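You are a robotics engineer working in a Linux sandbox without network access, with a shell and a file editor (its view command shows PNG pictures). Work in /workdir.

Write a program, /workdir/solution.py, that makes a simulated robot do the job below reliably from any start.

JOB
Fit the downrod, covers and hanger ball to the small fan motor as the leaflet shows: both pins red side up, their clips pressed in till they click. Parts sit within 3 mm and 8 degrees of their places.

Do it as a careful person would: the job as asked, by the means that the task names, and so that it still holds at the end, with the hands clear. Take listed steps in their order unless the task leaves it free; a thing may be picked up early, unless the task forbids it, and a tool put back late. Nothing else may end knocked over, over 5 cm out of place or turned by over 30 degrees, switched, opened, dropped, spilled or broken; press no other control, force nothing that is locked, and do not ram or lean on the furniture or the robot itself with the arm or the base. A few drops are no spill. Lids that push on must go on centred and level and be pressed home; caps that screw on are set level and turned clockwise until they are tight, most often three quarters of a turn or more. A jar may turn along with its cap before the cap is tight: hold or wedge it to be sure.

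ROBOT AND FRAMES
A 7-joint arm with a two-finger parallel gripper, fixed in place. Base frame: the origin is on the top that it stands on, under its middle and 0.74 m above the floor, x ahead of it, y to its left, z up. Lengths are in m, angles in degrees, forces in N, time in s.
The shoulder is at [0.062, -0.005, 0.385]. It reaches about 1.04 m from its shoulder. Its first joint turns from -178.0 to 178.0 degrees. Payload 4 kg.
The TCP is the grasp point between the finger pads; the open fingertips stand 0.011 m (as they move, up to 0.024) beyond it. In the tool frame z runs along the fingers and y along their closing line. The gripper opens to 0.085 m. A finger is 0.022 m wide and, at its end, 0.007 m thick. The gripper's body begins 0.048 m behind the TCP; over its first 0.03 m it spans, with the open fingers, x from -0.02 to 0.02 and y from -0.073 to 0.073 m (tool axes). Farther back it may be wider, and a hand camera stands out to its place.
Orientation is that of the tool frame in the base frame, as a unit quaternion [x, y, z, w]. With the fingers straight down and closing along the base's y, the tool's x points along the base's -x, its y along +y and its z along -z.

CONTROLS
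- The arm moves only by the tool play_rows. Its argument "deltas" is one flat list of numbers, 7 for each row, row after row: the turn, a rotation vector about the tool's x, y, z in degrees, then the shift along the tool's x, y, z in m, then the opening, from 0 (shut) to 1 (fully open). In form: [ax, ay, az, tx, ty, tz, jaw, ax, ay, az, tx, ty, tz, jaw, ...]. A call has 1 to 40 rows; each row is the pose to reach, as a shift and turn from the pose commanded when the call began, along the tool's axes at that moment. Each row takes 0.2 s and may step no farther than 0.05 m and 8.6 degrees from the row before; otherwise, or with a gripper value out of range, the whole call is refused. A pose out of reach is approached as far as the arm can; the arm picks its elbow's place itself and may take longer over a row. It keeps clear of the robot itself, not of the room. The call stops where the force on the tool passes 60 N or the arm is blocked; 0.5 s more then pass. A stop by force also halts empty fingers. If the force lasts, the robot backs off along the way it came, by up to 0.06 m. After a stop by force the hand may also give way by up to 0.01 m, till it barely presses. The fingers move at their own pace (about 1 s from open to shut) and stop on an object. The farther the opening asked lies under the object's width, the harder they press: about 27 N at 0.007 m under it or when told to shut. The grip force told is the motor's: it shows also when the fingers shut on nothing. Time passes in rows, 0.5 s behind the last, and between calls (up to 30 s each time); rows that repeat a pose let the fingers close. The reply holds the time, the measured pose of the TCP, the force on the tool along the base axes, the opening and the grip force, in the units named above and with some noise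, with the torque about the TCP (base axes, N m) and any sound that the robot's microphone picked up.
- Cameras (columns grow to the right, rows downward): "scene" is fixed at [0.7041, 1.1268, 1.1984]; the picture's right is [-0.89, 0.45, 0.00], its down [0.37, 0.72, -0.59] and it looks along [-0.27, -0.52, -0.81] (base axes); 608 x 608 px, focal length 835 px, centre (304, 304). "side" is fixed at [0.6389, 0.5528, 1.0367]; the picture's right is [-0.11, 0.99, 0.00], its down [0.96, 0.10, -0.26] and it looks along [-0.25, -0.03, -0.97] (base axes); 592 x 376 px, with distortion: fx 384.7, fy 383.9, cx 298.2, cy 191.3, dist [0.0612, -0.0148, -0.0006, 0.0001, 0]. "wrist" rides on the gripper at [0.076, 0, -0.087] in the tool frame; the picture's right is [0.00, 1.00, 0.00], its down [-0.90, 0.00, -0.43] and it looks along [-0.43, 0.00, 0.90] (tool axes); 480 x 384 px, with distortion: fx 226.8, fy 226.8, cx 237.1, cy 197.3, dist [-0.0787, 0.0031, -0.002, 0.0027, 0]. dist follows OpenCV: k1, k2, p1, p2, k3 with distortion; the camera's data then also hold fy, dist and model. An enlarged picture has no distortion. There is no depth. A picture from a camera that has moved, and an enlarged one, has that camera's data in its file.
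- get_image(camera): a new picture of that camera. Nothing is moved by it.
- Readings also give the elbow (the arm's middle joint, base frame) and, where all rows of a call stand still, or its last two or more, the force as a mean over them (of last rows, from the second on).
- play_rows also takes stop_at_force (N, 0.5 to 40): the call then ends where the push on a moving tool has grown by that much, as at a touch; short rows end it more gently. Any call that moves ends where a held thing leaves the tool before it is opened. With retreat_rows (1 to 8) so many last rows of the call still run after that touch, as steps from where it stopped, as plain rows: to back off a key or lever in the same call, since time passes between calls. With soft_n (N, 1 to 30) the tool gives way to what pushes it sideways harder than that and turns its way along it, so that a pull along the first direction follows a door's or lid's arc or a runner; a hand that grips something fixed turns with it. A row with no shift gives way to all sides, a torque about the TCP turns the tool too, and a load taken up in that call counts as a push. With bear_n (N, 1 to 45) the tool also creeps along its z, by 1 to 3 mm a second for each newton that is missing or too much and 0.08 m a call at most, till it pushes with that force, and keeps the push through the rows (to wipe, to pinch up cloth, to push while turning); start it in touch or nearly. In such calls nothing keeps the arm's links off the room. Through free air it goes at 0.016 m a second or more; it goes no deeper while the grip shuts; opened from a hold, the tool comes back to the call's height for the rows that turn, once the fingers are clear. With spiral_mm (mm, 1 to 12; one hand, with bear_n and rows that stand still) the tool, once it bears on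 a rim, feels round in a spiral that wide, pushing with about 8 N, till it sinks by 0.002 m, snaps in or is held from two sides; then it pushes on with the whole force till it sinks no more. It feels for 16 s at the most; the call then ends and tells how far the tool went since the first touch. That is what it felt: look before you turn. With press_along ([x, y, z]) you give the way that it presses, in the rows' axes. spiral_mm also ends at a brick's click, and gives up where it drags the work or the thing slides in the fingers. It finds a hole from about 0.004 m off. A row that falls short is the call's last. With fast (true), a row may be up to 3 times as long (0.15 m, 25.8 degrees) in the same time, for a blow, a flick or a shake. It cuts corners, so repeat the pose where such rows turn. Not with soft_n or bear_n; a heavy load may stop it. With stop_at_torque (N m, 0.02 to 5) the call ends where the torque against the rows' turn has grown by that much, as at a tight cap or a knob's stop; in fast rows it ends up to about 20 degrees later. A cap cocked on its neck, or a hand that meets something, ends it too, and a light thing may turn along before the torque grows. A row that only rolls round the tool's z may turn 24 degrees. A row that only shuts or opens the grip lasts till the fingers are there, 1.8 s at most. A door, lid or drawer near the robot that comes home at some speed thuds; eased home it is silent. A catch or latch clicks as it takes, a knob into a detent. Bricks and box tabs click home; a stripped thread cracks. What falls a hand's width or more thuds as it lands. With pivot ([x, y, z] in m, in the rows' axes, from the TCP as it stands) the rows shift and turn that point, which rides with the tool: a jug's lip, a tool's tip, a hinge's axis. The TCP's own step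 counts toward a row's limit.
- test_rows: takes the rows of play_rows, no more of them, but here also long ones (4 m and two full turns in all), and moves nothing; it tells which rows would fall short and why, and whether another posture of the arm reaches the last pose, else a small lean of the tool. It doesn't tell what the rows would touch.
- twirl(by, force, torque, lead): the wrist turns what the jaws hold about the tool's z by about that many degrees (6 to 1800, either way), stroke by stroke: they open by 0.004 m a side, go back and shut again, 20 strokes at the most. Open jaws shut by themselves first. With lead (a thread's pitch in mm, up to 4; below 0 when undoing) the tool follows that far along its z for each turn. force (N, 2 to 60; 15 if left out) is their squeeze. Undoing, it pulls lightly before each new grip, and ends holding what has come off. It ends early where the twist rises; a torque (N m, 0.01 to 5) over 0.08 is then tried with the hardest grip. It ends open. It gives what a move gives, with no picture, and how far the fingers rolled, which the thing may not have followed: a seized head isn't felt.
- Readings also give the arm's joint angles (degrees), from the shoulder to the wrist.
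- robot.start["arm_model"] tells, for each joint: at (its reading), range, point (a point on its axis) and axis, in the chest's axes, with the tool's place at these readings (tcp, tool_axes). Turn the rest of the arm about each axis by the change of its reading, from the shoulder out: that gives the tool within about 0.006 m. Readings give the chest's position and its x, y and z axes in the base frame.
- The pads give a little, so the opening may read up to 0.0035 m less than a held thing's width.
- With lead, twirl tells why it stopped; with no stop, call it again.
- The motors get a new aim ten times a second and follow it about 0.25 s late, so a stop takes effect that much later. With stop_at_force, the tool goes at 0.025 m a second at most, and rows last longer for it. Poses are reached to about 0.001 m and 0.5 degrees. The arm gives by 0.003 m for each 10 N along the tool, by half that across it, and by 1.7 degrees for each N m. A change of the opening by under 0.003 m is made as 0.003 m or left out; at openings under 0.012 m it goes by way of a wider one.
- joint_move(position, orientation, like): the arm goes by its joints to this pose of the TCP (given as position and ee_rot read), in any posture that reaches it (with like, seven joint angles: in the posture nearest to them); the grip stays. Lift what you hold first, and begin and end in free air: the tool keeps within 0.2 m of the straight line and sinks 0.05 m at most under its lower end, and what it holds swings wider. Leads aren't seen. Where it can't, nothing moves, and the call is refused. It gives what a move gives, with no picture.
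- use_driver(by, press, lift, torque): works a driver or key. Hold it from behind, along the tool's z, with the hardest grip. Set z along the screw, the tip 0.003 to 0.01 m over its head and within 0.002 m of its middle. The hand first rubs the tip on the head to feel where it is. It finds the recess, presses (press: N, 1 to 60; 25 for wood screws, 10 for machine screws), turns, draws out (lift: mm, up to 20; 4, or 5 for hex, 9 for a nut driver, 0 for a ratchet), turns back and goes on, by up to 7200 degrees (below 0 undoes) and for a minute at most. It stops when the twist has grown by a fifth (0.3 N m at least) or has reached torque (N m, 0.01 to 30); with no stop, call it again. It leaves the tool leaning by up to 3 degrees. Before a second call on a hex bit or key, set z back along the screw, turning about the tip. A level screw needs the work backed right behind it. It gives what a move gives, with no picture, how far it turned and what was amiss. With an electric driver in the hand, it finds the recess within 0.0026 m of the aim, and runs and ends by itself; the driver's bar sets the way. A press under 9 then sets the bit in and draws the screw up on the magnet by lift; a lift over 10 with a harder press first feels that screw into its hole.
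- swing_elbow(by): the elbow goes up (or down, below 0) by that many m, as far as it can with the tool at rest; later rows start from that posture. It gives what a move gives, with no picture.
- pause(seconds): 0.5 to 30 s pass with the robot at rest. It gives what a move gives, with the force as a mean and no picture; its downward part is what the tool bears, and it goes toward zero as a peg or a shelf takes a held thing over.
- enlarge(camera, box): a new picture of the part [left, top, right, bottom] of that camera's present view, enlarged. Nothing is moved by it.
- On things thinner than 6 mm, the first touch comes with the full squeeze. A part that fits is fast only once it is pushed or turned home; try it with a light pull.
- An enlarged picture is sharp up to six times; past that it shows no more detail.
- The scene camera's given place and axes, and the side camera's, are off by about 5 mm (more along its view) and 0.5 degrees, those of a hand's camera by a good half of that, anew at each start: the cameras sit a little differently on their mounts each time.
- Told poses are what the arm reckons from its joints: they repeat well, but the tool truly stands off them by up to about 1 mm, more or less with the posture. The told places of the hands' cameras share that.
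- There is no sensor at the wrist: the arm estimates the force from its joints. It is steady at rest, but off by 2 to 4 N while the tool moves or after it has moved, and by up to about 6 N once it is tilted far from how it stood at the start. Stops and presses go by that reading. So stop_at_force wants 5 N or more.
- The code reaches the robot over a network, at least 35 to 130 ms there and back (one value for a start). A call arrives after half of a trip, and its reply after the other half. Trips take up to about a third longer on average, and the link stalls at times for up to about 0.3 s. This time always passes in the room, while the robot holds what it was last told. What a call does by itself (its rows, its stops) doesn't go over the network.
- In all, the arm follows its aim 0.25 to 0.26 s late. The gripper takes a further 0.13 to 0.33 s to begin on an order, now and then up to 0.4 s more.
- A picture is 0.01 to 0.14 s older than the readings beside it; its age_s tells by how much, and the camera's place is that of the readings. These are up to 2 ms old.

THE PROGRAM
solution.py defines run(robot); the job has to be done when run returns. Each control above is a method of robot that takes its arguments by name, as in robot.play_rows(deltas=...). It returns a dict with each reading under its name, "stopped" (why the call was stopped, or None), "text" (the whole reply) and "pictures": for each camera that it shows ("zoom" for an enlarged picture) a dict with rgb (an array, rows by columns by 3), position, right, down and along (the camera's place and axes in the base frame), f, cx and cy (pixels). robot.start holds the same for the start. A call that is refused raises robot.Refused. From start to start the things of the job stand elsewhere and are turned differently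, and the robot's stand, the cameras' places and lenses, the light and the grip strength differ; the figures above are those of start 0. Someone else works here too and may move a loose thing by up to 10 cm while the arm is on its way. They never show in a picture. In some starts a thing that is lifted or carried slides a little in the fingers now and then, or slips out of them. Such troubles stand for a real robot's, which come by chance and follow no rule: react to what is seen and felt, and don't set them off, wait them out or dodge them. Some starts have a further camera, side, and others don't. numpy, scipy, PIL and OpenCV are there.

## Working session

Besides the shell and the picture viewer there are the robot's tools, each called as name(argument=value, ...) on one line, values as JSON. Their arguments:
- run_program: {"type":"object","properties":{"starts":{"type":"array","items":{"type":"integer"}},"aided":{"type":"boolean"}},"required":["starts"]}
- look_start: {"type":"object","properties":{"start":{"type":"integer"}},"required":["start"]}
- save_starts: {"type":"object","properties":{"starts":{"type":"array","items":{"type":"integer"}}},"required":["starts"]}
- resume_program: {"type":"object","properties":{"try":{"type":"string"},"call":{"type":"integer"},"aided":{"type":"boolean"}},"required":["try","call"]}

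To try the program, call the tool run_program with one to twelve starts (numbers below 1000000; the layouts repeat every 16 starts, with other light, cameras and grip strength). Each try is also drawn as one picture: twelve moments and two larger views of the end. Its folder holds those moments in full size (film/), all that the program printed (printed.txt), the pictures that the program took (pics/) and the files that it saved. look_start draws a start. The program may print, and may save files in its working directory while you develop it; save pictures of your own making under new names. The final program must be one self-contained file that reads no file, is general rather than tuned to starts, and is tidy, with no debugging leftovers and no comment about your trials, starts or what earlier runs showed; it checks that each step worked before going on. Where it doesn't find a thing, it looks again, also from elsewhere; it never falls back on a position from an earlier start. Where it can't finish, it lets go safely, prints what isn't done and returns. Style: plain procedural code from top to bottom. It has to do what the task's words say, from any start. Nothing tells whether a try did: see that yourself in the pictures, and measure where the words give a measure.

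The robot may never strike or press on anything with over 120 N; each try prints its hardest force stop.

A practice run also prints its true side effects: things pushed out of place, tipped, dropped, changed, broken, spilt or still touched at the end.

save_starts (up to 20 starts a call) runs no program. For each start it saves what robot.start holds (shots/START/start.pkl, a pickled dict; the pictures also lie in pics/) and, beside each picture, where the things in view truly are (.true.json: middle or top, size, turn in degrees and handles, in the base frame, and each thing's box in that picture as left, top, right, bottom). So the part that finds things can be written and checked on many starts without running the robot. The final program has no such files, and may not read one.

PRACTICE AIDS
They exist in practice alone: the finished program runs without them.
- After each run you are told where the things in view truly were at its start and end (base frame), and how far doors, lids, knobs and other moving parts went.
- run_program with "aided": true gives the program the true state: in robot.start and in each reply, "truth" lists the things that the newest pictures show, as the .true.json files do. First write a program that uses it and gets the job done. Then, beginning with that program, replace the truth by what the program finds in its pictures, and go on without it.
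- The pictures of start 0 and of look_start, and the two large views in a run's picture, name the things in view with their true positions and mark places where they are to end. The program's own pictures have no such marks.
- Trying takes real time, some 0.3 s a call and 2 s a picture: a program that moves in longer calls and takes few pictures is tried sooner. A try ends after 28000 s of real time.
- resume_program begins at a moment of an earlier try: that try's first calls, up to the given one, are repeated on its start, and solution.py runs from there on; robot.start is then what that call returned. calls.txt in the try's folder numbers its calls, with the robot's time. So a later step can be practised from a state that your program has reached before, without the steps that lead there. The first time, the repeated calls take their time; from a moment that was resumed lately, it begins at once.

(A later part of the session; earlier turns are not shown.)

```bash
cd /workdir && ls && wc -l src/* && cat build.sh
```

```text
__pycache__
build.sh
core.py
dev.py
e1.py
edit.py
lg.py
lib0.py
mont.py
ov.py
pics
resume.txt
runs
shots
solution.py
src
src_015
src_016
src_017
src_019
src_v1
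src_v2
start0
sv.py
t
tab.py
v
   105 src/a_head.py
   136 src/b_shapes.py
    88 src/b_shapes2.py
   283 src/c_vision.py
   395 src/d_arm.py
   238 src/e_plan.py
    93 src/f_kit.py
   245 src/g_find.py
   676 src/h_fit.py
  2259 total
#!/bin/bash
# build.sh [test.py]: concatenates src into solution.py (with dev tracing and a test's run() if given); always refreshes core.py
cd /workdir; cat src/*.py > core.py
if [ -n "$1" ]; then cat core.py t/trace.py $1 > solution.py; else cp core.py solution.py; fi
python3 -m py_compile solution.py
```

```bash
cd /workdir && cat src/h_fit.py
```

```text
# ---------------------------------------------------------------- places on the motor

# In the leaflet's order: what each part goes on, and its seat in that part's frame.
SEATS = {"rod": ("motor", (0, 0, 91)), "lower pin": ("motor", (SLEEVE, 0, LOWER_HOLE)),
         "lower clip": ("lower pin", (-PIN_HOLE, 0, -9.8)), "cover": ("rod", (0, 0, -9)), "ring": ("cover", (0, 0, 62)),
         "canopy": ("cover", (0, 0, 72)), "ball": ("rod", (0, 0, 104)), "upper pin": ("ball", (SLEEVE, 0, BALL_HOLE)),
         "upper clip": ("upper pin", (-PIN_HOLE, 0, -9.8))}
# How far from its seat a part is halted to be lined up, and from where on it has entered its way there.
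HALTS = dict(rod=(62, 46, 40, 35), pin=(58, 51, 48.5, 46), clip=(24, 21, 18, 15.3), cover=(185, 168, 163, 112),
             ring=(120, 104, 36, 30), canopy=(110, 94, 24, 19), ball=(72, 60, 55, 51))
ENTRY = dict(rod=32, pin=42, clip=12, cover=160, ring=99, canopy=89, ball=48)
# The point of a part to look at while it is fitted, and how much round it.
FOCUS = dict(rod=((0, 0, 10), 110), pin=((-30, 0, 0), 90), clip=((0, 3, 12), 55), cover=((0, 0, 45), 150),
             ring=((0, 0, 0), 100), canopy=((0, 0, 20), 150), ball=((0, 0, 15), 100))
# How far a fitted part may have shifted since it was last seen.
PLAY = dict(rod=(0.2, 0.2, 0.2, 0.6, 0.6, 1), pin=(0.8, 0.3, 0.3, 2.5, 0.6, 0.6), clip=(1, 1, 1.5, 3, 3, 4),
            cover=(0.6, 0.6, 0.5, 0.6, 0.6, 1), ring=(0.6, 0.6, 1, 1, 1, 1), canopy=(0.8, 0.8, 1, 1, 1, 1),
            ball=(0.8, 0.8, 0.4, 0.7, 0.7, 1.5))
IN_THE_FINGERS = np.array([1.5, 0.4, 1.5, 1.5, 3, 1.5])


def way_out(name):
    """The direction, in the part's frame, from which it is pushed to its seat."""
    return X if kind(name) == "pin" else Z


def seat_of(name, short=0.0):
    """Where a part is to end, or so far short of that. A clip stands upright in its pin's hole, however the pin has rolled."""
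    host, place = SEATS[name]
    T = things[host]["T"]
    if kind(name) == "clip":
        hole, upright = [-PIN_HOLE, 0, 0], seat_of(host)
        T = shift(carry(T, hole) - carry(upright, hole)) @ upright
    return T @ shift(place + short * way_out(name))


def off_seat(name):
    return inverse(seat_of(name)) @ pose_of(name)


def misfit(name):
    """How far a part is short of its seat, how far beside the way to it, and by how much it is turned."""
    D = off_seat(name)
    short = float(D[:3, 3] @ way_out(name))
    angle = angle_between(D[:3, 2], Z) if things[name]["shape"].get("plain") else apart(D, np.eye(4))[1]
    return short, float(np.linalg.norm(D[:3, 3] - short * way_out(name))), angle


def roll_of(name):
    """How far a pin or a clip is turned about the pin's axis."""
    return heading(off_seat(name)[1:3, 1])


def is_seated(name):
    short, beside, angle = misfit(name)
    return np.hypot(short, beside) < 2.5 and angle < (4 if name in ("rod", "ball") else 6)


def is_entered(name):
    """Whether the part is so far on its way that it can only be moved along it."""
    short, beside, _ = misfit(name)
    return -10 < short < ENTRY[kind(name)] and beside < 12


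def stands_in_pin(name):
    short, beside, angle = misfit(name)
    return not things[name]["held"] and not things[name].get("lost") and abs(short) < 4 and beside < 4 and angle < 25


def is_done(name):
    thing = things[name]
    return not thing["held"] and not thing.get("lost") and ("clicked" in thing if kind(name) == "clip" else is_seated(name))


# ---------------------------------------------------------------- watching the part at hand

def hosts_of(name):
    """The fitted parts to measure along with this one, each allowed its play, and the motor if it is near."""
    host = SEATS[name][0]
    free = [n for n in (host, "ball" if name == "upper clip" else "rod") if n not in ("motor", name)]
    for n in free:
        doubt(things[n], PLAY[kind(n)])
    return list(dict.fromkeys(free)), ["motor"] if name in ("rod", "lower pin", "lower clip", "cover") else []


def doubt_grip(body, way, spread):
    return doubt(body, spread, inverse(body["T"]) @ shift(way["pinch"]))


def slid_guesses(name):
    """Ways in which the held part may have slid down or swung between the pads, or been squared up by them."""
    thing = things[name]
    pinch, down, starts = thing["way"]["pinch"], unit(-tool_now()[2, :3] * [1, 0, 1]), [thing["T"]]
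    if kind(name) == "pin":
        face = max((side * thing["T"][:3, k] for k in (1, 2) for side in (1, -1)), key=lambda normal: normal[1])
        starts = [turned_about(thing["T"], pinch, aligning(face, Y))] + starts * (angle_between(face, Y) > 4)
    poses = [shift(length * down) @ turned_about(T, pinch, turn(Y, angle))
             for T, angle, length in product(starts, range(-36, 37, 9), (0, 5, 10, 15))]
    return [doubt_grip(dict(T=T, shape=thing["shape"], held=True), thing["way"], 2 * IN_THE_FINGERS) for T in poses]


def finds_it_slid(name):
    """Looks whether the held part sits quite differently from what was thought, and if so takes note of that."""
    thing = things[name]
    views = both_cameras(middle_of(name), frame_size(thing["shape"]) + 30)
    before = best_fit(views, [thing], [thing], bystanders(), (0,))[0]
    quality, _, body = likeliest(views, name, slid_guesses(name))
    if quality < max(SEEN, before + 0.04):
        return False
    thing.update(T=body["T"], anchor=body["T"], quality=0.0)
    return True


def sees_load(name, free=(), fixed=(), wider=0.0):
    """Measures how the held part sits in the fingers, together with the given things. Returns whether it is seen.

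    The wrist camera alone tells little of a part's place between the pads: it only corrects what both cameras saw last."""
    thing, (point, size) = things[name], FOCUS[kind(name)]
    for again in (True, False):
        views = both_cameras(carry(pose_of(name), point), size + wider)
        wrist, scene = (share_in_sight(view, name) for view in views)
        if wrist + scene < 0.2:
            return True
        slack = 1.0 if scene > 0.2 else 0.1 if kind(name) == "clip" else 0.4
        thing["T"] = thing["T" if scene > 0.2 else "anchor"]
        doubt_grip(thing, thing["way"], IN_THE_FINGERS * [slack, 1, slack, 1, slack, 1])
        quality = observe(views, [name, *free], fixed)
        if quality > max(0.7, thing["quality"] - 0.07) or not (again and finds_it_slid(name)):
            break
    thing.update(quality=quality, anchor=thing["T" if scene > 0.2 else "anchor"])
    return quality > SEEN


def look_at_load(name, wider=0.0):
    """Measures the held part against what it is to go on."""
    if not sees_load(name, *hosts_of(name), wider):
        raise Trouble(f"the {name} is not seen in the fingers")


def has_slid(name):
    """Whether the part sits in the fingers too differently from the grip that was planned."""
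    way = things[name]["way"]
    distance, angle = apart(*(T @ shift(way["pinch"]) for T in (way["T"], inverse(things[name]["T"]))))
    return distance > 3 or angle > 6


def follow_motor():
    """Measures whether the motor has slid on the board, by the lowest part that shows, and moves all on it along."""
    stack = ["motor"] + [n for n in SEATS if is_entered(n) and not things[n]["held"] and not things[n].get("lost")]
    lead, height = ("ball", 220) if "ball" in stack else ("rod", 215) if "cover" in stack else ("motor", 105)
    before = doubt_resting(things[lead], [2, 2, 0.02, 0.01, 0.01, 0.7])["T"]
    observe(both_cameras(carry(things["motor"]["T"], height * Z), 90), [lead])
    slid = things[lead]["T"] @ inverse(before)
    for name in stack:
        things[name]["T"] = slid @ (before if name == lead else things[name]["T"])


def sees_in_place(name):
    """Measures a part that rests on the motor against what it rests on. Returns whether it is seen."""
    thing = doubt(things[name], 3 * np.array(PLAY[kind(name)]))
    free, fixed = hosts_of(name)
    thing["quality"] = observe(both_cameras(middle_of(name), frame_size(thing["shape"]) + 25), [name, *free], fixed)
    return thing["quality"] > SEEN


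def look_at_resting(name):
    thing = things[name]
    if is_entered(name):
        sees_in_place(name)
    else:
        tilt = 4 if kind(name) == "pin" else 2
        doubt_resting(thing, [1, 1, 0.7, 2, 2, 2] if kind(name) == "clip" else [2, 2, 1, tilt, tilt, 3])
        thing["quality"] = observe(both_cameras(middle_of(name), frame_size(thing["shape"])), [name])
    if thing["quality"] < SEEN:
        thing["lost"] = True
        raise Trouble(f"the {name} is not seen where it was")


def inspect_pin(name):
    """Looks down on a pin in its hole for how far it is in and where its red face points."""
    thing, seat = things[name], seat_of(name)
    head = carry(thing["T"], 5.5 * X)
    look_from(head, heading(seat[:3, 0]), 0, 200)
    follow_motor()
    guesses = [doubt(dict(T=seat_of(name, short) @ turn(X, roll), shape=thing["shape"], held=False), [3, 0.5, 0.5, 8, 1, 1])
               for roll in range(0, 360, 15) for short in {0, 6 * round(misfit(name)[0] / 6), 6}]
    quality, _, body = likeliest(both_cameras(middle_of(name), 110), name, guesses)
    thing.update(T=body["T"], lost=quality < SEEN)


def look_at_fitted(name):
    """Measures a part that has been let go on the motor, if need be from other sides; if it is not there, it is lost."""
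    thing, short = things[name], misfit(name)[0]
    sunk = shift(-short * seat_of(name)[:3, 2]) @ thing["T"]
    guesses = [thing["T"]] if kind(name) in ("pin", "clip") or short < 1 else [sunk, thing["T"]]
    for azimuth in (None, 0, 90, -90):
        if azimuth is not None:
            look_from(middle_of(name), outward(middle_of(name)) + azimuth, -5, 260)
        for thing["T"] in guesses:
            thing["lost"] = not sees_in_place(name)
            if not thing["lost"]:
                return


# ---------------------------------------------------------------- taking and laying down

def steer(name, pose, **how):
    """Moves the held part from where it is seen to be to the pose."""
    return glide(pose @ inverse(pose_of(name)) @ rig["aim"], **how)


def withdraw(distance=50.0):
    """Takes the open hand away by the clearest of a few straight ways."""
    back, closing = -rig["aim"][:3, 2], rig["aim"][:3, 1]

    def room(way):
        poses = [shift(way * h) @ tool_now() for h in (3, 7, 12, 20, 30, distance)]
        return sum(min(hand_room(T, rig["width"], ["table"]), 4) for T in poses) - 100 * (not in_reach(poses[-1], 3))

    inward = unit((rig["arm"]["points"][0] - rig["aim"][:3, 3]) * [1, 1, 0])
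    ways = [Z, back, unit(back + Z), unit(back + 0.5 * inward), unit(Z + 0.5 * inward), unit(back - 0.5 * back[2] * Z)]
    way = max(ways, key=room)
    glide(shift(10 * unit(way - closing * (way @ closing))) @ rig["aim"], shift(way * distance) @ rig["aim"], pace=8)


def let_go(name):
    """Opens the fingers, for a clip no wider than the rod beside it allows, and takes the hand away."""
    thing = things[name]
    thing.update(T=pose_of(name), held=False)
    for opening in (5.5, 6.5, 8) if kind(name) == "clip" else (thing["way"]["opening"],):
        if rig["width"] < thing["gripped"] + 2:
            set_jaws(opening)
    withdraw()


def as_gripped(name):
    """The pose in which a part is to be taken. A clip that leans in its block is set square, or it would jam there."""
    T = things[name]["T"]
    if kind(name) != "clip" or T[2, 2] < 0.95 or is_entered(name):
        return T
    across = kit()[:3, 0] * np.sign(kit()[:3, 0] @ T[:3, 0])
    return turned_about(T, carry(T, [0, 2.4, 5]), aligning(T[:3, 0], across))


def pick(name, way):
    """Comes down on the part and takes it. Returns False if it turns out not to lie as the grip needs it."""
    thing = things[name]
    if kind(name) == "clip":
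        look_from(middle_of(name), heading(-thing["T"][:3, 0]), 25, 190)
        look_at_resting(name)
    set_jaws(way["opening"])
    travel(above(thing["T"] @ way["T"], 45))
    for height in (15, 0):
        look_at_resting(name)
        if np.isinf(cost_of_taking(name, way, as_gripped(name), -0.8)):
            return False
        onto = as_gripped(name) @ way["T"]
        if glide(above(onto, height) @ inverse(tool_now()) @ rig["aim"], pace=3 if height else 1.5, stop_at_force=8):
            raise Trouble(f"the hand met something on its way to the {name}")
    in_hand = shift((inverse(tool_now()) @ onto)[:3, 3] * [1, 0, 1]) @ inverse(way["T"])
    set_jaws(max(0.0, way["width"] - 8))
    if rig["width"] > way["width"] + 1:
        glide(rig["aim"], dwell=3)
    if not max(0.5, way["width"] - 4) < rig["width"] < way["width"] + 2.5:
        set_jaws(way["opening"])
        raise Trouble(f"the fingers did not close on the {name}")
    thing.update(T=in_hand, anchor=in_hand, held=True, way=way, gripped=rig["width"])
    return True


def lift(name):
    """Lifts the part that was just taken; one that sticks is left where it is."""
    start = rig["aim"]
    if glide(shift(0, 0, 14) @ start, pace=2.5, stop_at_force=9 if kind(name) == "clip" else 20):
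        glide(start, pace=2, stop_at_force=9)
        let_go(name)
        raise Trouble(f"the {name} sticks")
    glide(shift(0, 0, 30) @ start, raised(start, 45), pace=5)
    if not sees_load(name):
        raise Trouble(f"the {name} is not seen in the fingers")


def sidesteps(name, step):
    """Small steps to the sides of a part's way in, first across the edges of the cross holes."""
    first = Z if kind(name) == "pin" else X
    return [step * k * side for k in (1, 2, 3) for side in (first, -first, Y, -Y)]


def lay_down(name, place):
    """Sets the held part down by feel, then looks how it has come to rest."""
    travel(shift(0, 0, 45) @ place @ inverse(things[name]["T"]))
    for height in (28, 14) if kind(name) in ("rod", "clip") else (6,):
        sees_load(name)
        steer(name, shift(0, 0, height) @ place, pace=4, stop_at_force=6)
    for aside in [0 * X] + sidesteps(name, 0.5):
        steer(name, shift(0, 0, -0.5) @ place @ shift(aside), pace=1.2, stop_at_force=6)
        if kind(name) != "clip" or pose_of(name)[2, 3] < place[2, 3] + 4:
            break
        steer(name, shift(0, 0, 13) @ place @ shift(aside), pace=2)
    let_go(name)
    if kind(name) != "clip":
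        look_from(middle_of(name), outward(middle_of(name)), -10, 260)
        if not recognise(name, things[name]["T"], fallen=True):
            things[name]["lost"] = True


def put_aside(name):
    """Lays the held part down on an open spot: upright if the grip allows that, else as it hangs."""
    part, way = kind(name), present_grip(name)
    for gap, rest in product((0, 12), (rests(part)[0], grounded(part, pose_of(name)))):
        for poses in places(name, rest) if clears_floor(part, shift(0, 0, gap) @ rest, way) else []:
            for _, place in cheapest(poses, lambda T: cost_of_taking(name, way, shift(0, 0, gap) @ T, -0.8), 18):
                return lay_down(name, shift(0, 0, gap) @ place)
    raise Impasse(f"there is no place to put the {name} down")


def goals_for(name, first, last=0.0):
    """The ways through which the part may go, from so far short of its seat to so far.

    A symmetric part may go in with a spin; a pin that lies rolled in its hole may be left with some of that roll."""
    options = [(0, 0, 0)]
    if things[name]["shape"].get("plain"):
        options = [(0, spin, 0) for spin in range(0, 360, 15)]
    elif name in ("rod", "ball"):
        options = [(abs(wrapped(spin - heading(off_seat(name)[:3, 0]))), spin, 0) for spin in (0, 180)]
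    elif kind(name) == "pin" and is_entered(name):
        options += [(5 * abs(roll), 0, roll) for roll in range(-150, 151, 15) if abs(roll) < abs(roll_of(name)) - 20]
    stops = [last, *[-2] * (kind(name) == "clip"), *np.linspace(last, first, int((first - last) / 45) + 2)[1:]]
    return [dict(cost=cost, spin=spin, roll=roll, short=last,
                 poses=[seat_of(name, short) @ turn(Z, spin) @ turn(X, roll) for short in stops]) for cost, spin, roll in options]


def aimed(name, way, goal):
    """The grip together with where it is to leave the part. A symmetric part's turn is counted from that goal."""
    thing, spin = things[name], turn(Z, goal["spin"])
    thing["T"] = thing["T"] @ inverse(spin)
    return dict(way, T=spin @ way["T"], short=goal["short"], roll=goal["roll"])


def exchange(name):
    """Names the other end of the rod its top, or gives the name of the first pin or clip to the second."""
    if name == "rod":
        things[name]["T"] = things[name]["T"] @ shift(0, 0, ROD_LENGTH) @ turn(Y, 180)
    else:
        twin = name.replace("lower", "upper")
        things[name], things[twin] = things[twin], things[name]


def choose_plan(name):
    """A grip, then either the goal to push the part to or the place to lay it down for a better grip.

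    As a last resort there is neither: the part is just to be taken out of its corner."""
    if is_entered(name):
        return plan_taking(name, goals_for(name, max(misfit(name)[0], 0)), relay=False)
    choice = not things[name]["held"] and name in ("rod", "lower pin", "lower clip")
    for last, relay in product((0, 14) if kind(name) == "pin" else (0,), (False, True)):
        for _ in range(1 + choice):
            if plan := plan_taking(name, goals_for(name, HALTS[kind(name)][0], last), relay):
                return plan
            if choice:
                exchange(name)
    if not things[name]["held"]:
        for _, way in cheapest(grips(kind(name)), lambda way: cost_of_taking(name, way, things[name]["T"]), 12):
            return way, None, None
    return None


def follow_plan(name, way, goal, place):
    """Takes the part as planned, and lays it down again if that is the plan. Returns whether it is held ready to be fitted."""
    entered = is_entered(name)
    if goal:
        way = aimed(name, way, goal)
    if held():
        things[name].update(way=way, anchor=things[name]["T"])
    elif not pick(name, way):
        return False
    elif not entered:
        lift(name)
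    if has_slid(name):
        return False
    if place is not None:
        lay_down(name, place)
    elif goal is None:
        put_aside(name)
    return goal is not None


def fetch(name):
    """Gets the part into a grip in which it can be fitted. Where there is none, it looks at the part anew, once."""
    looked_anew = False
    for _ in range(12):
        lost = [n for n, thing in things.items() if thing.get("lost")]
        if lost and not held():
            search(lost, [middle_of(n) for n in lost])
        plan = choose_plan(name)
        if plan is None and held():
            free_hand()
        elif plan is None and (looked_anew or is_entered(name)):
            break
        elif plan is None:
            things[name]["lost"] = looked_anew = True
        elif follow_plan(name, *plan):
            return
    raise Impasse(f"there is no way to take the {name}")


# ---------------------------------------------------------------- fitting parts

def push(name, short, force, pace=1.5):
    """Pushes the held part on till it is so far short of its seat. Returns whether it met that force first."""
    way = seat_of(name)[:3, :3] @ way_out(name)
    return glide(shift(way * (short - misfit(name)[0])) @ rig["aim"], pace=pace, stop_at_force=force)


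def shows_clip(name, stations):
    """Whether the scene camera sees the clip at the first of these stations, and the hand can go through them all."""
    tools = [seat_of(name) @ shift(station) @ inverse(things[name]["T"]) for station in stations]
    points = hand_points(rig["width"])
    if not can_stand(tools[0], 4) or any(clearance(carry(T, points)) < 3 for T in steps_through(tools, 8)):
        return False
    view = dict(make_view(rig["cameras"]["scene"], "scene"), tool=tools[0], links=links(postures(tools[0], rig["joints"])[0], 14))
    return share_in_sight(view, name) > 0.45


def stations_of(name):
    """Where the part is halted on its way in, from its seat. A clip is first held where both cameras see it."""
    halts = [short * way_out(name) for short in HALTS[kind(name)]]
    if kind(name) != "clip":
        return halts
    beside = np.array([-30.0, 0, 44])
    ways = [[beside]] + [[beside + farther, beside] for farther in ((0, 0, 40), (-40, 0, 0), (-30, -40, 40), (-40, 0, 60), (-80, -40, 40))]
    return next((way for way in ways if shows_clip(name, way)), ways[0]) + halts


def bring_in(name):
    """Carries the held part to its way in and along that till it is about to enter. Returns False if it slides on the way."""
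    stations = stations_of(name)
    travel(seat_of(name) @ shift(stations[0]) @ inverse(things[name]["T"]))
    follow_motor()
    for here, onward in zip(stations, stations[1:]):
        look_at_load(name, wider=2 * np.linalg.norm(np.cross(here, way_out(name))))
        if has_slid(name) and not is_entered(name):
            return False
        if steer(name, seat_of(name) @ shift(onward), pace=3, stop_at_force=8):
            break
    return True


def roll_by(pin, degrees):
    """Turns the hand about the pin's axis."""
    axis, angles = pose_of(pin), np.linspace(0, degrees, 2 + int(abs(degrees) / 10))[1:]
    glide(*[turned_about(rig["aim"], axis[:3, 3], turn(axis[:3, 0], a)) for a in angles], pace=1, stop_at_force=8)


def roll_upright(name):
    """Rolls the held pin in its hole till it stands as this grip is to leave it."""
    for _ in range(4):
        look_at_load(name)
        roll = roll_of(name) - things[name]["way"]["roll"]
        if abs(roll) < 3.5:
            return
        roll_by(name, -np.clip(0.9 * roll, -90, 90))


def slide_home(name):
    """Pushes the part to its seat; where it catches on an edge, eases it back and tries a little to the side.

    A pin goes in short strokes, since one that has caught pushes the motor along."""
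    end, caught, tries = things[name]["way"]["short"], np.inf, 0
    length, beyond, slack, step = (8, 1.2, 2, 0.5) if kind(name) == "pin" else (200, 0.6, 3.5, 0.9)
    for _ in range(40):
        left = misfit(name)[0]
        target = max(end - beyond, caught - length / 2 if left > caught else left - length)
        stopped = push(name, target, min(7 + tries / 2, 10))
        if kind(name) == "pin":
            follow_motor()
        look_at_load(name)
        left = misfit(name)[0]
        blocked = stopped or left > target + slack
        if left < end + slack + (3.5 if blocked else -0.8):
            return
        if blocked:
            push(name, left + (3 if stopped else 5), 15)
            if left < caught - 2:
                if kind(name) != "pin":
                    look_at_load(name)
                    steer(name, seat_of(name, misfit(name)[0]), pace=1, stop_at_force=12)
                line, tries = rig["aim"][:3, 3], 0
            if tries == len(sidesteps(name, step)):
                break
            axes = seat_of(name)[:3, :3]
            aside = ((line - rig["aim"][:3, 3]) @ axes + sidesteps(name, step)[tries]) * (1 - way_out(name))
            glide(shift(axes @ aside) @ rig["aim"], pace=1)
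            caught, tries = left, tries + 1
    raise Trouble(f"the {name} does not slide home")


def find_hole(name):
    """Sinks the clip's straight leg into the pin's hole."""
    for aside in sidesteps(name, 0.6)[:6]:
        push(name, min(misfit(name)[0], 5), 6, pace=0.8)
        look_at_load(name)
        short, beside, _ = misfit(name)
        if short < 8 and beside < 2.2:
            return
        if short < 11.5 or abs(roll_of(SEATS[name][0])) > 10:
            break
        push(name, HALTS["clip"][-2], 15)
        look_at_load(name)
        steer(name, seat_of(name, HALTS["clip"][-1]) @ shift(aside), pace=3, stop_at_force=8)
    raise Trouble(f"the {name} does not find the pin's hole")


def press_down(name, line, length, most):
    """Presses a clip in small steps, the tool going down through a point, till it is heard to snap. Returns whether it was.

    Under load the arm gives way to the side, which would twist the clip; each step makes up for that."""
    down, bias, rig["heard"] = -seat_of(name)[:3, 2], rig["force"], ""
    for _ in range(40):
        off = line - rig["tool"][:3, 3]
        if "snap" in rig["heard"] or np.linalg.norm(rig["force"] - bias) > most or -off @ down > length:
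            break
        glide(shift(off + (1.2 - off @ down) * down) @ rig["aim"], pace=0.7)
    return "snap" in rig["heard"]


def to_hole(name, point):
    """The level step that would bring a point of the clip to where it belongs, once the pin is fully home."""
    seat = seat_of(name) @ shift(-max(0.0, misfit(SEATS[name][0])[0] - 0.6), 0, 0)
    return seat[:3, :2] @ (point - carry(inverse(seat) @ pose_of(name), point))[:2]


def press_from_above(name):
    """Presses a clip that stands in its pin home with the fingertips."""
    goal, known, seat = goals_for(name, 30)[0], {}, seat_of(name)
    ways = cheapest(fingertip_presses(), lambda way: cost_of_fitting(name, way, goal, known), 6)
    if not ways:
        raise Impasse(f"there is no way to press the {name}")

    def over_loop(height):
        return shift(carry(pose_of(name), LOOP_TOP) - carry(seat, LOOP_TOP - height * Z)) @ seat @ ways[0][1]["T"]

    look_from(middle_of(name), heading(-seat[:3, 0]), 25, 190)
    look_at_resting(name)
    set_jaws(ways[0][1]["opening"])
    travel(over_loop(30))
    for height in (10, -4):
        sees_in_place(name)
        glide(over_loop(height) @ inverse(tool_now()) @ rig["aim"], pace=2 if height > 0 else 0.7, stop_at_force=5)
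    snapped = press_down(name, rig["tool"][:3, 3] + to_hole(name, LOOP_TOP), 4, 45)
    glide(shift(0, 0, 12) @ rig["tool"], pace=3)
    withdraw(40)
    if not snapped:
        raise Trouble(f"the {name} did not click")
    things[name].update(T=seat, clicked=True)
    look_at_fitted(name)


def click_home(name):
    """Presses the held clip into its pin and, if that has rolled the pin, rolls it back.

    A clip that slides up between the pads instead of clicking is left standing in the pin."""
    thing, pin = things[name], SEATS[name][0]
    find_hole(name)
    centring, down = to_hole(name, np.zeros(3)), -seat_of(name)[:3, 2]
    unloaded, line = shift(centring) @ rig["aim"], rig["tool"][:3, 3] + centring
    if press_down(name, line, misfit(name)[0] + 4.5, 32):
        thing["clicked"] = True
    glide(shift(down * ((rig["tool"][:3, 3] - line) @ down + 0.3)) @ unloaded, pace=1.5)
    off = line - rig["tool"][:3, 3]
    glide(shift(off - down * (off @ down)) @ rig["aim"], pace=0.7)
    for _ in range(3 if "clicked" in thing else 0):
        if not sees_in_place(pin) or abs(roll_of(pin)) < 3.5:
            break
        roll_by(pin, -np.clip(0.9 * roll_of(pin), -5, 5))
    thing["T"] = inverse(tool_now()) @ seat_of(name, 0 if "clicked" in thing else 1.2)


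def fit_held(name):
    """Fits the part that is held, lets go and looks at it. Does nothing more if it slides on its way there."""
    if not is_entered(name):
        if not bring_in(name):
            return
    elif kind(name) == "pin":
        roll_upright(name)
    else:
        look_at_load(name)
        steer(name, seat_of(name, misfit(name)[0] + 0.5), pace=3, stop_at_force=8)
    if kind(name) == "clip":
        click_home(name)
    else:
        slide_home(name)
    let_go(name)
    look_at_fitted(name)


def back_off(name):
    """Gets the hand away from the work. A part that would stay where it is on its way in is left there."""
    if not held():
        return withdraw()
    short, beside, _ = misfit(name)
    if is_entered(name) and dict(clip="clicked" in things[name], pin=short < 22).get(kind(name), True):
        let_go(name)
    elif beside < 12 and short < HALTS[kind(name)][0]:
        push(name, HALTS[kind(name)][0], 15)


def free_hand():
    """Lets go of what is held, if anything: where it is, or else on the board."""
    if held():
        back_off(held())
    if held():
        put_aside(held())


def recover(name):
    """After trouble, backs off and looks at what may have been upset. A clip is kept in the fingers."""
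    back_off(name)
    if held() and kind(name) != "clip":
        put_aside(name)
    elif not held() and is_entered(name):
        look_at_fitted(name)
    if kind(name) == "clip":
        inspect_pin(SEATS[name][0])


def fit_part(name):
    """Fetches the part, fits it and checks it, and for a clip its pin too; tries anew when something goes wrong."""
    pin, troubled = name.replace("clip", "pin"), False
    for _ in range(12):
        try:
            if troubled:
                recover(name)
            troubled = False
            if pin != name and not is_done(pin):
                free_hand()
                fit_part(pin)
            if is_done(name):
                return
            if pin != name and stands_in_pin(name):
                press_from_above(name)
            else:
                fetch(name)
                fit_held(name)
        except Impasse:
            raise
        except Trouble as trouble:
            print(f"Trying again: {trouble}.")
            troubled = True
    raise Impasse(f"the {name} could not be fitted")


def survey():
    """Finds the kit, measures the cameras on it and finds the parts."""
    find_kit()
    calibrate()
    over(230, -50)
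    calibrate_scene_camera()
    for name in ("lower clip", "upper clip"):
        things[name] = estimate(holder_poses(name)[0], PLAY["clip"], SHAPES["clip"])
    search(["cover", "canopy", "rod", "ball", "ring", "lower pin", "upper pin"])


def run(robot):
    set_up(robot)
    left = list(SEATS)
    try:
        survey()
        while left:
            fit_part(left[0])
            left.pop(0)
    except (Trouble, robot.Refused) as trouble:
        print(f"Stopped: {trouble}. Not fitted: {', '.join(left)}.")
    with suppress(Trouble, robot.Refused):
        free_hand()
        glide(raised(rig["aim"], 60), stop_at_force=15)
```

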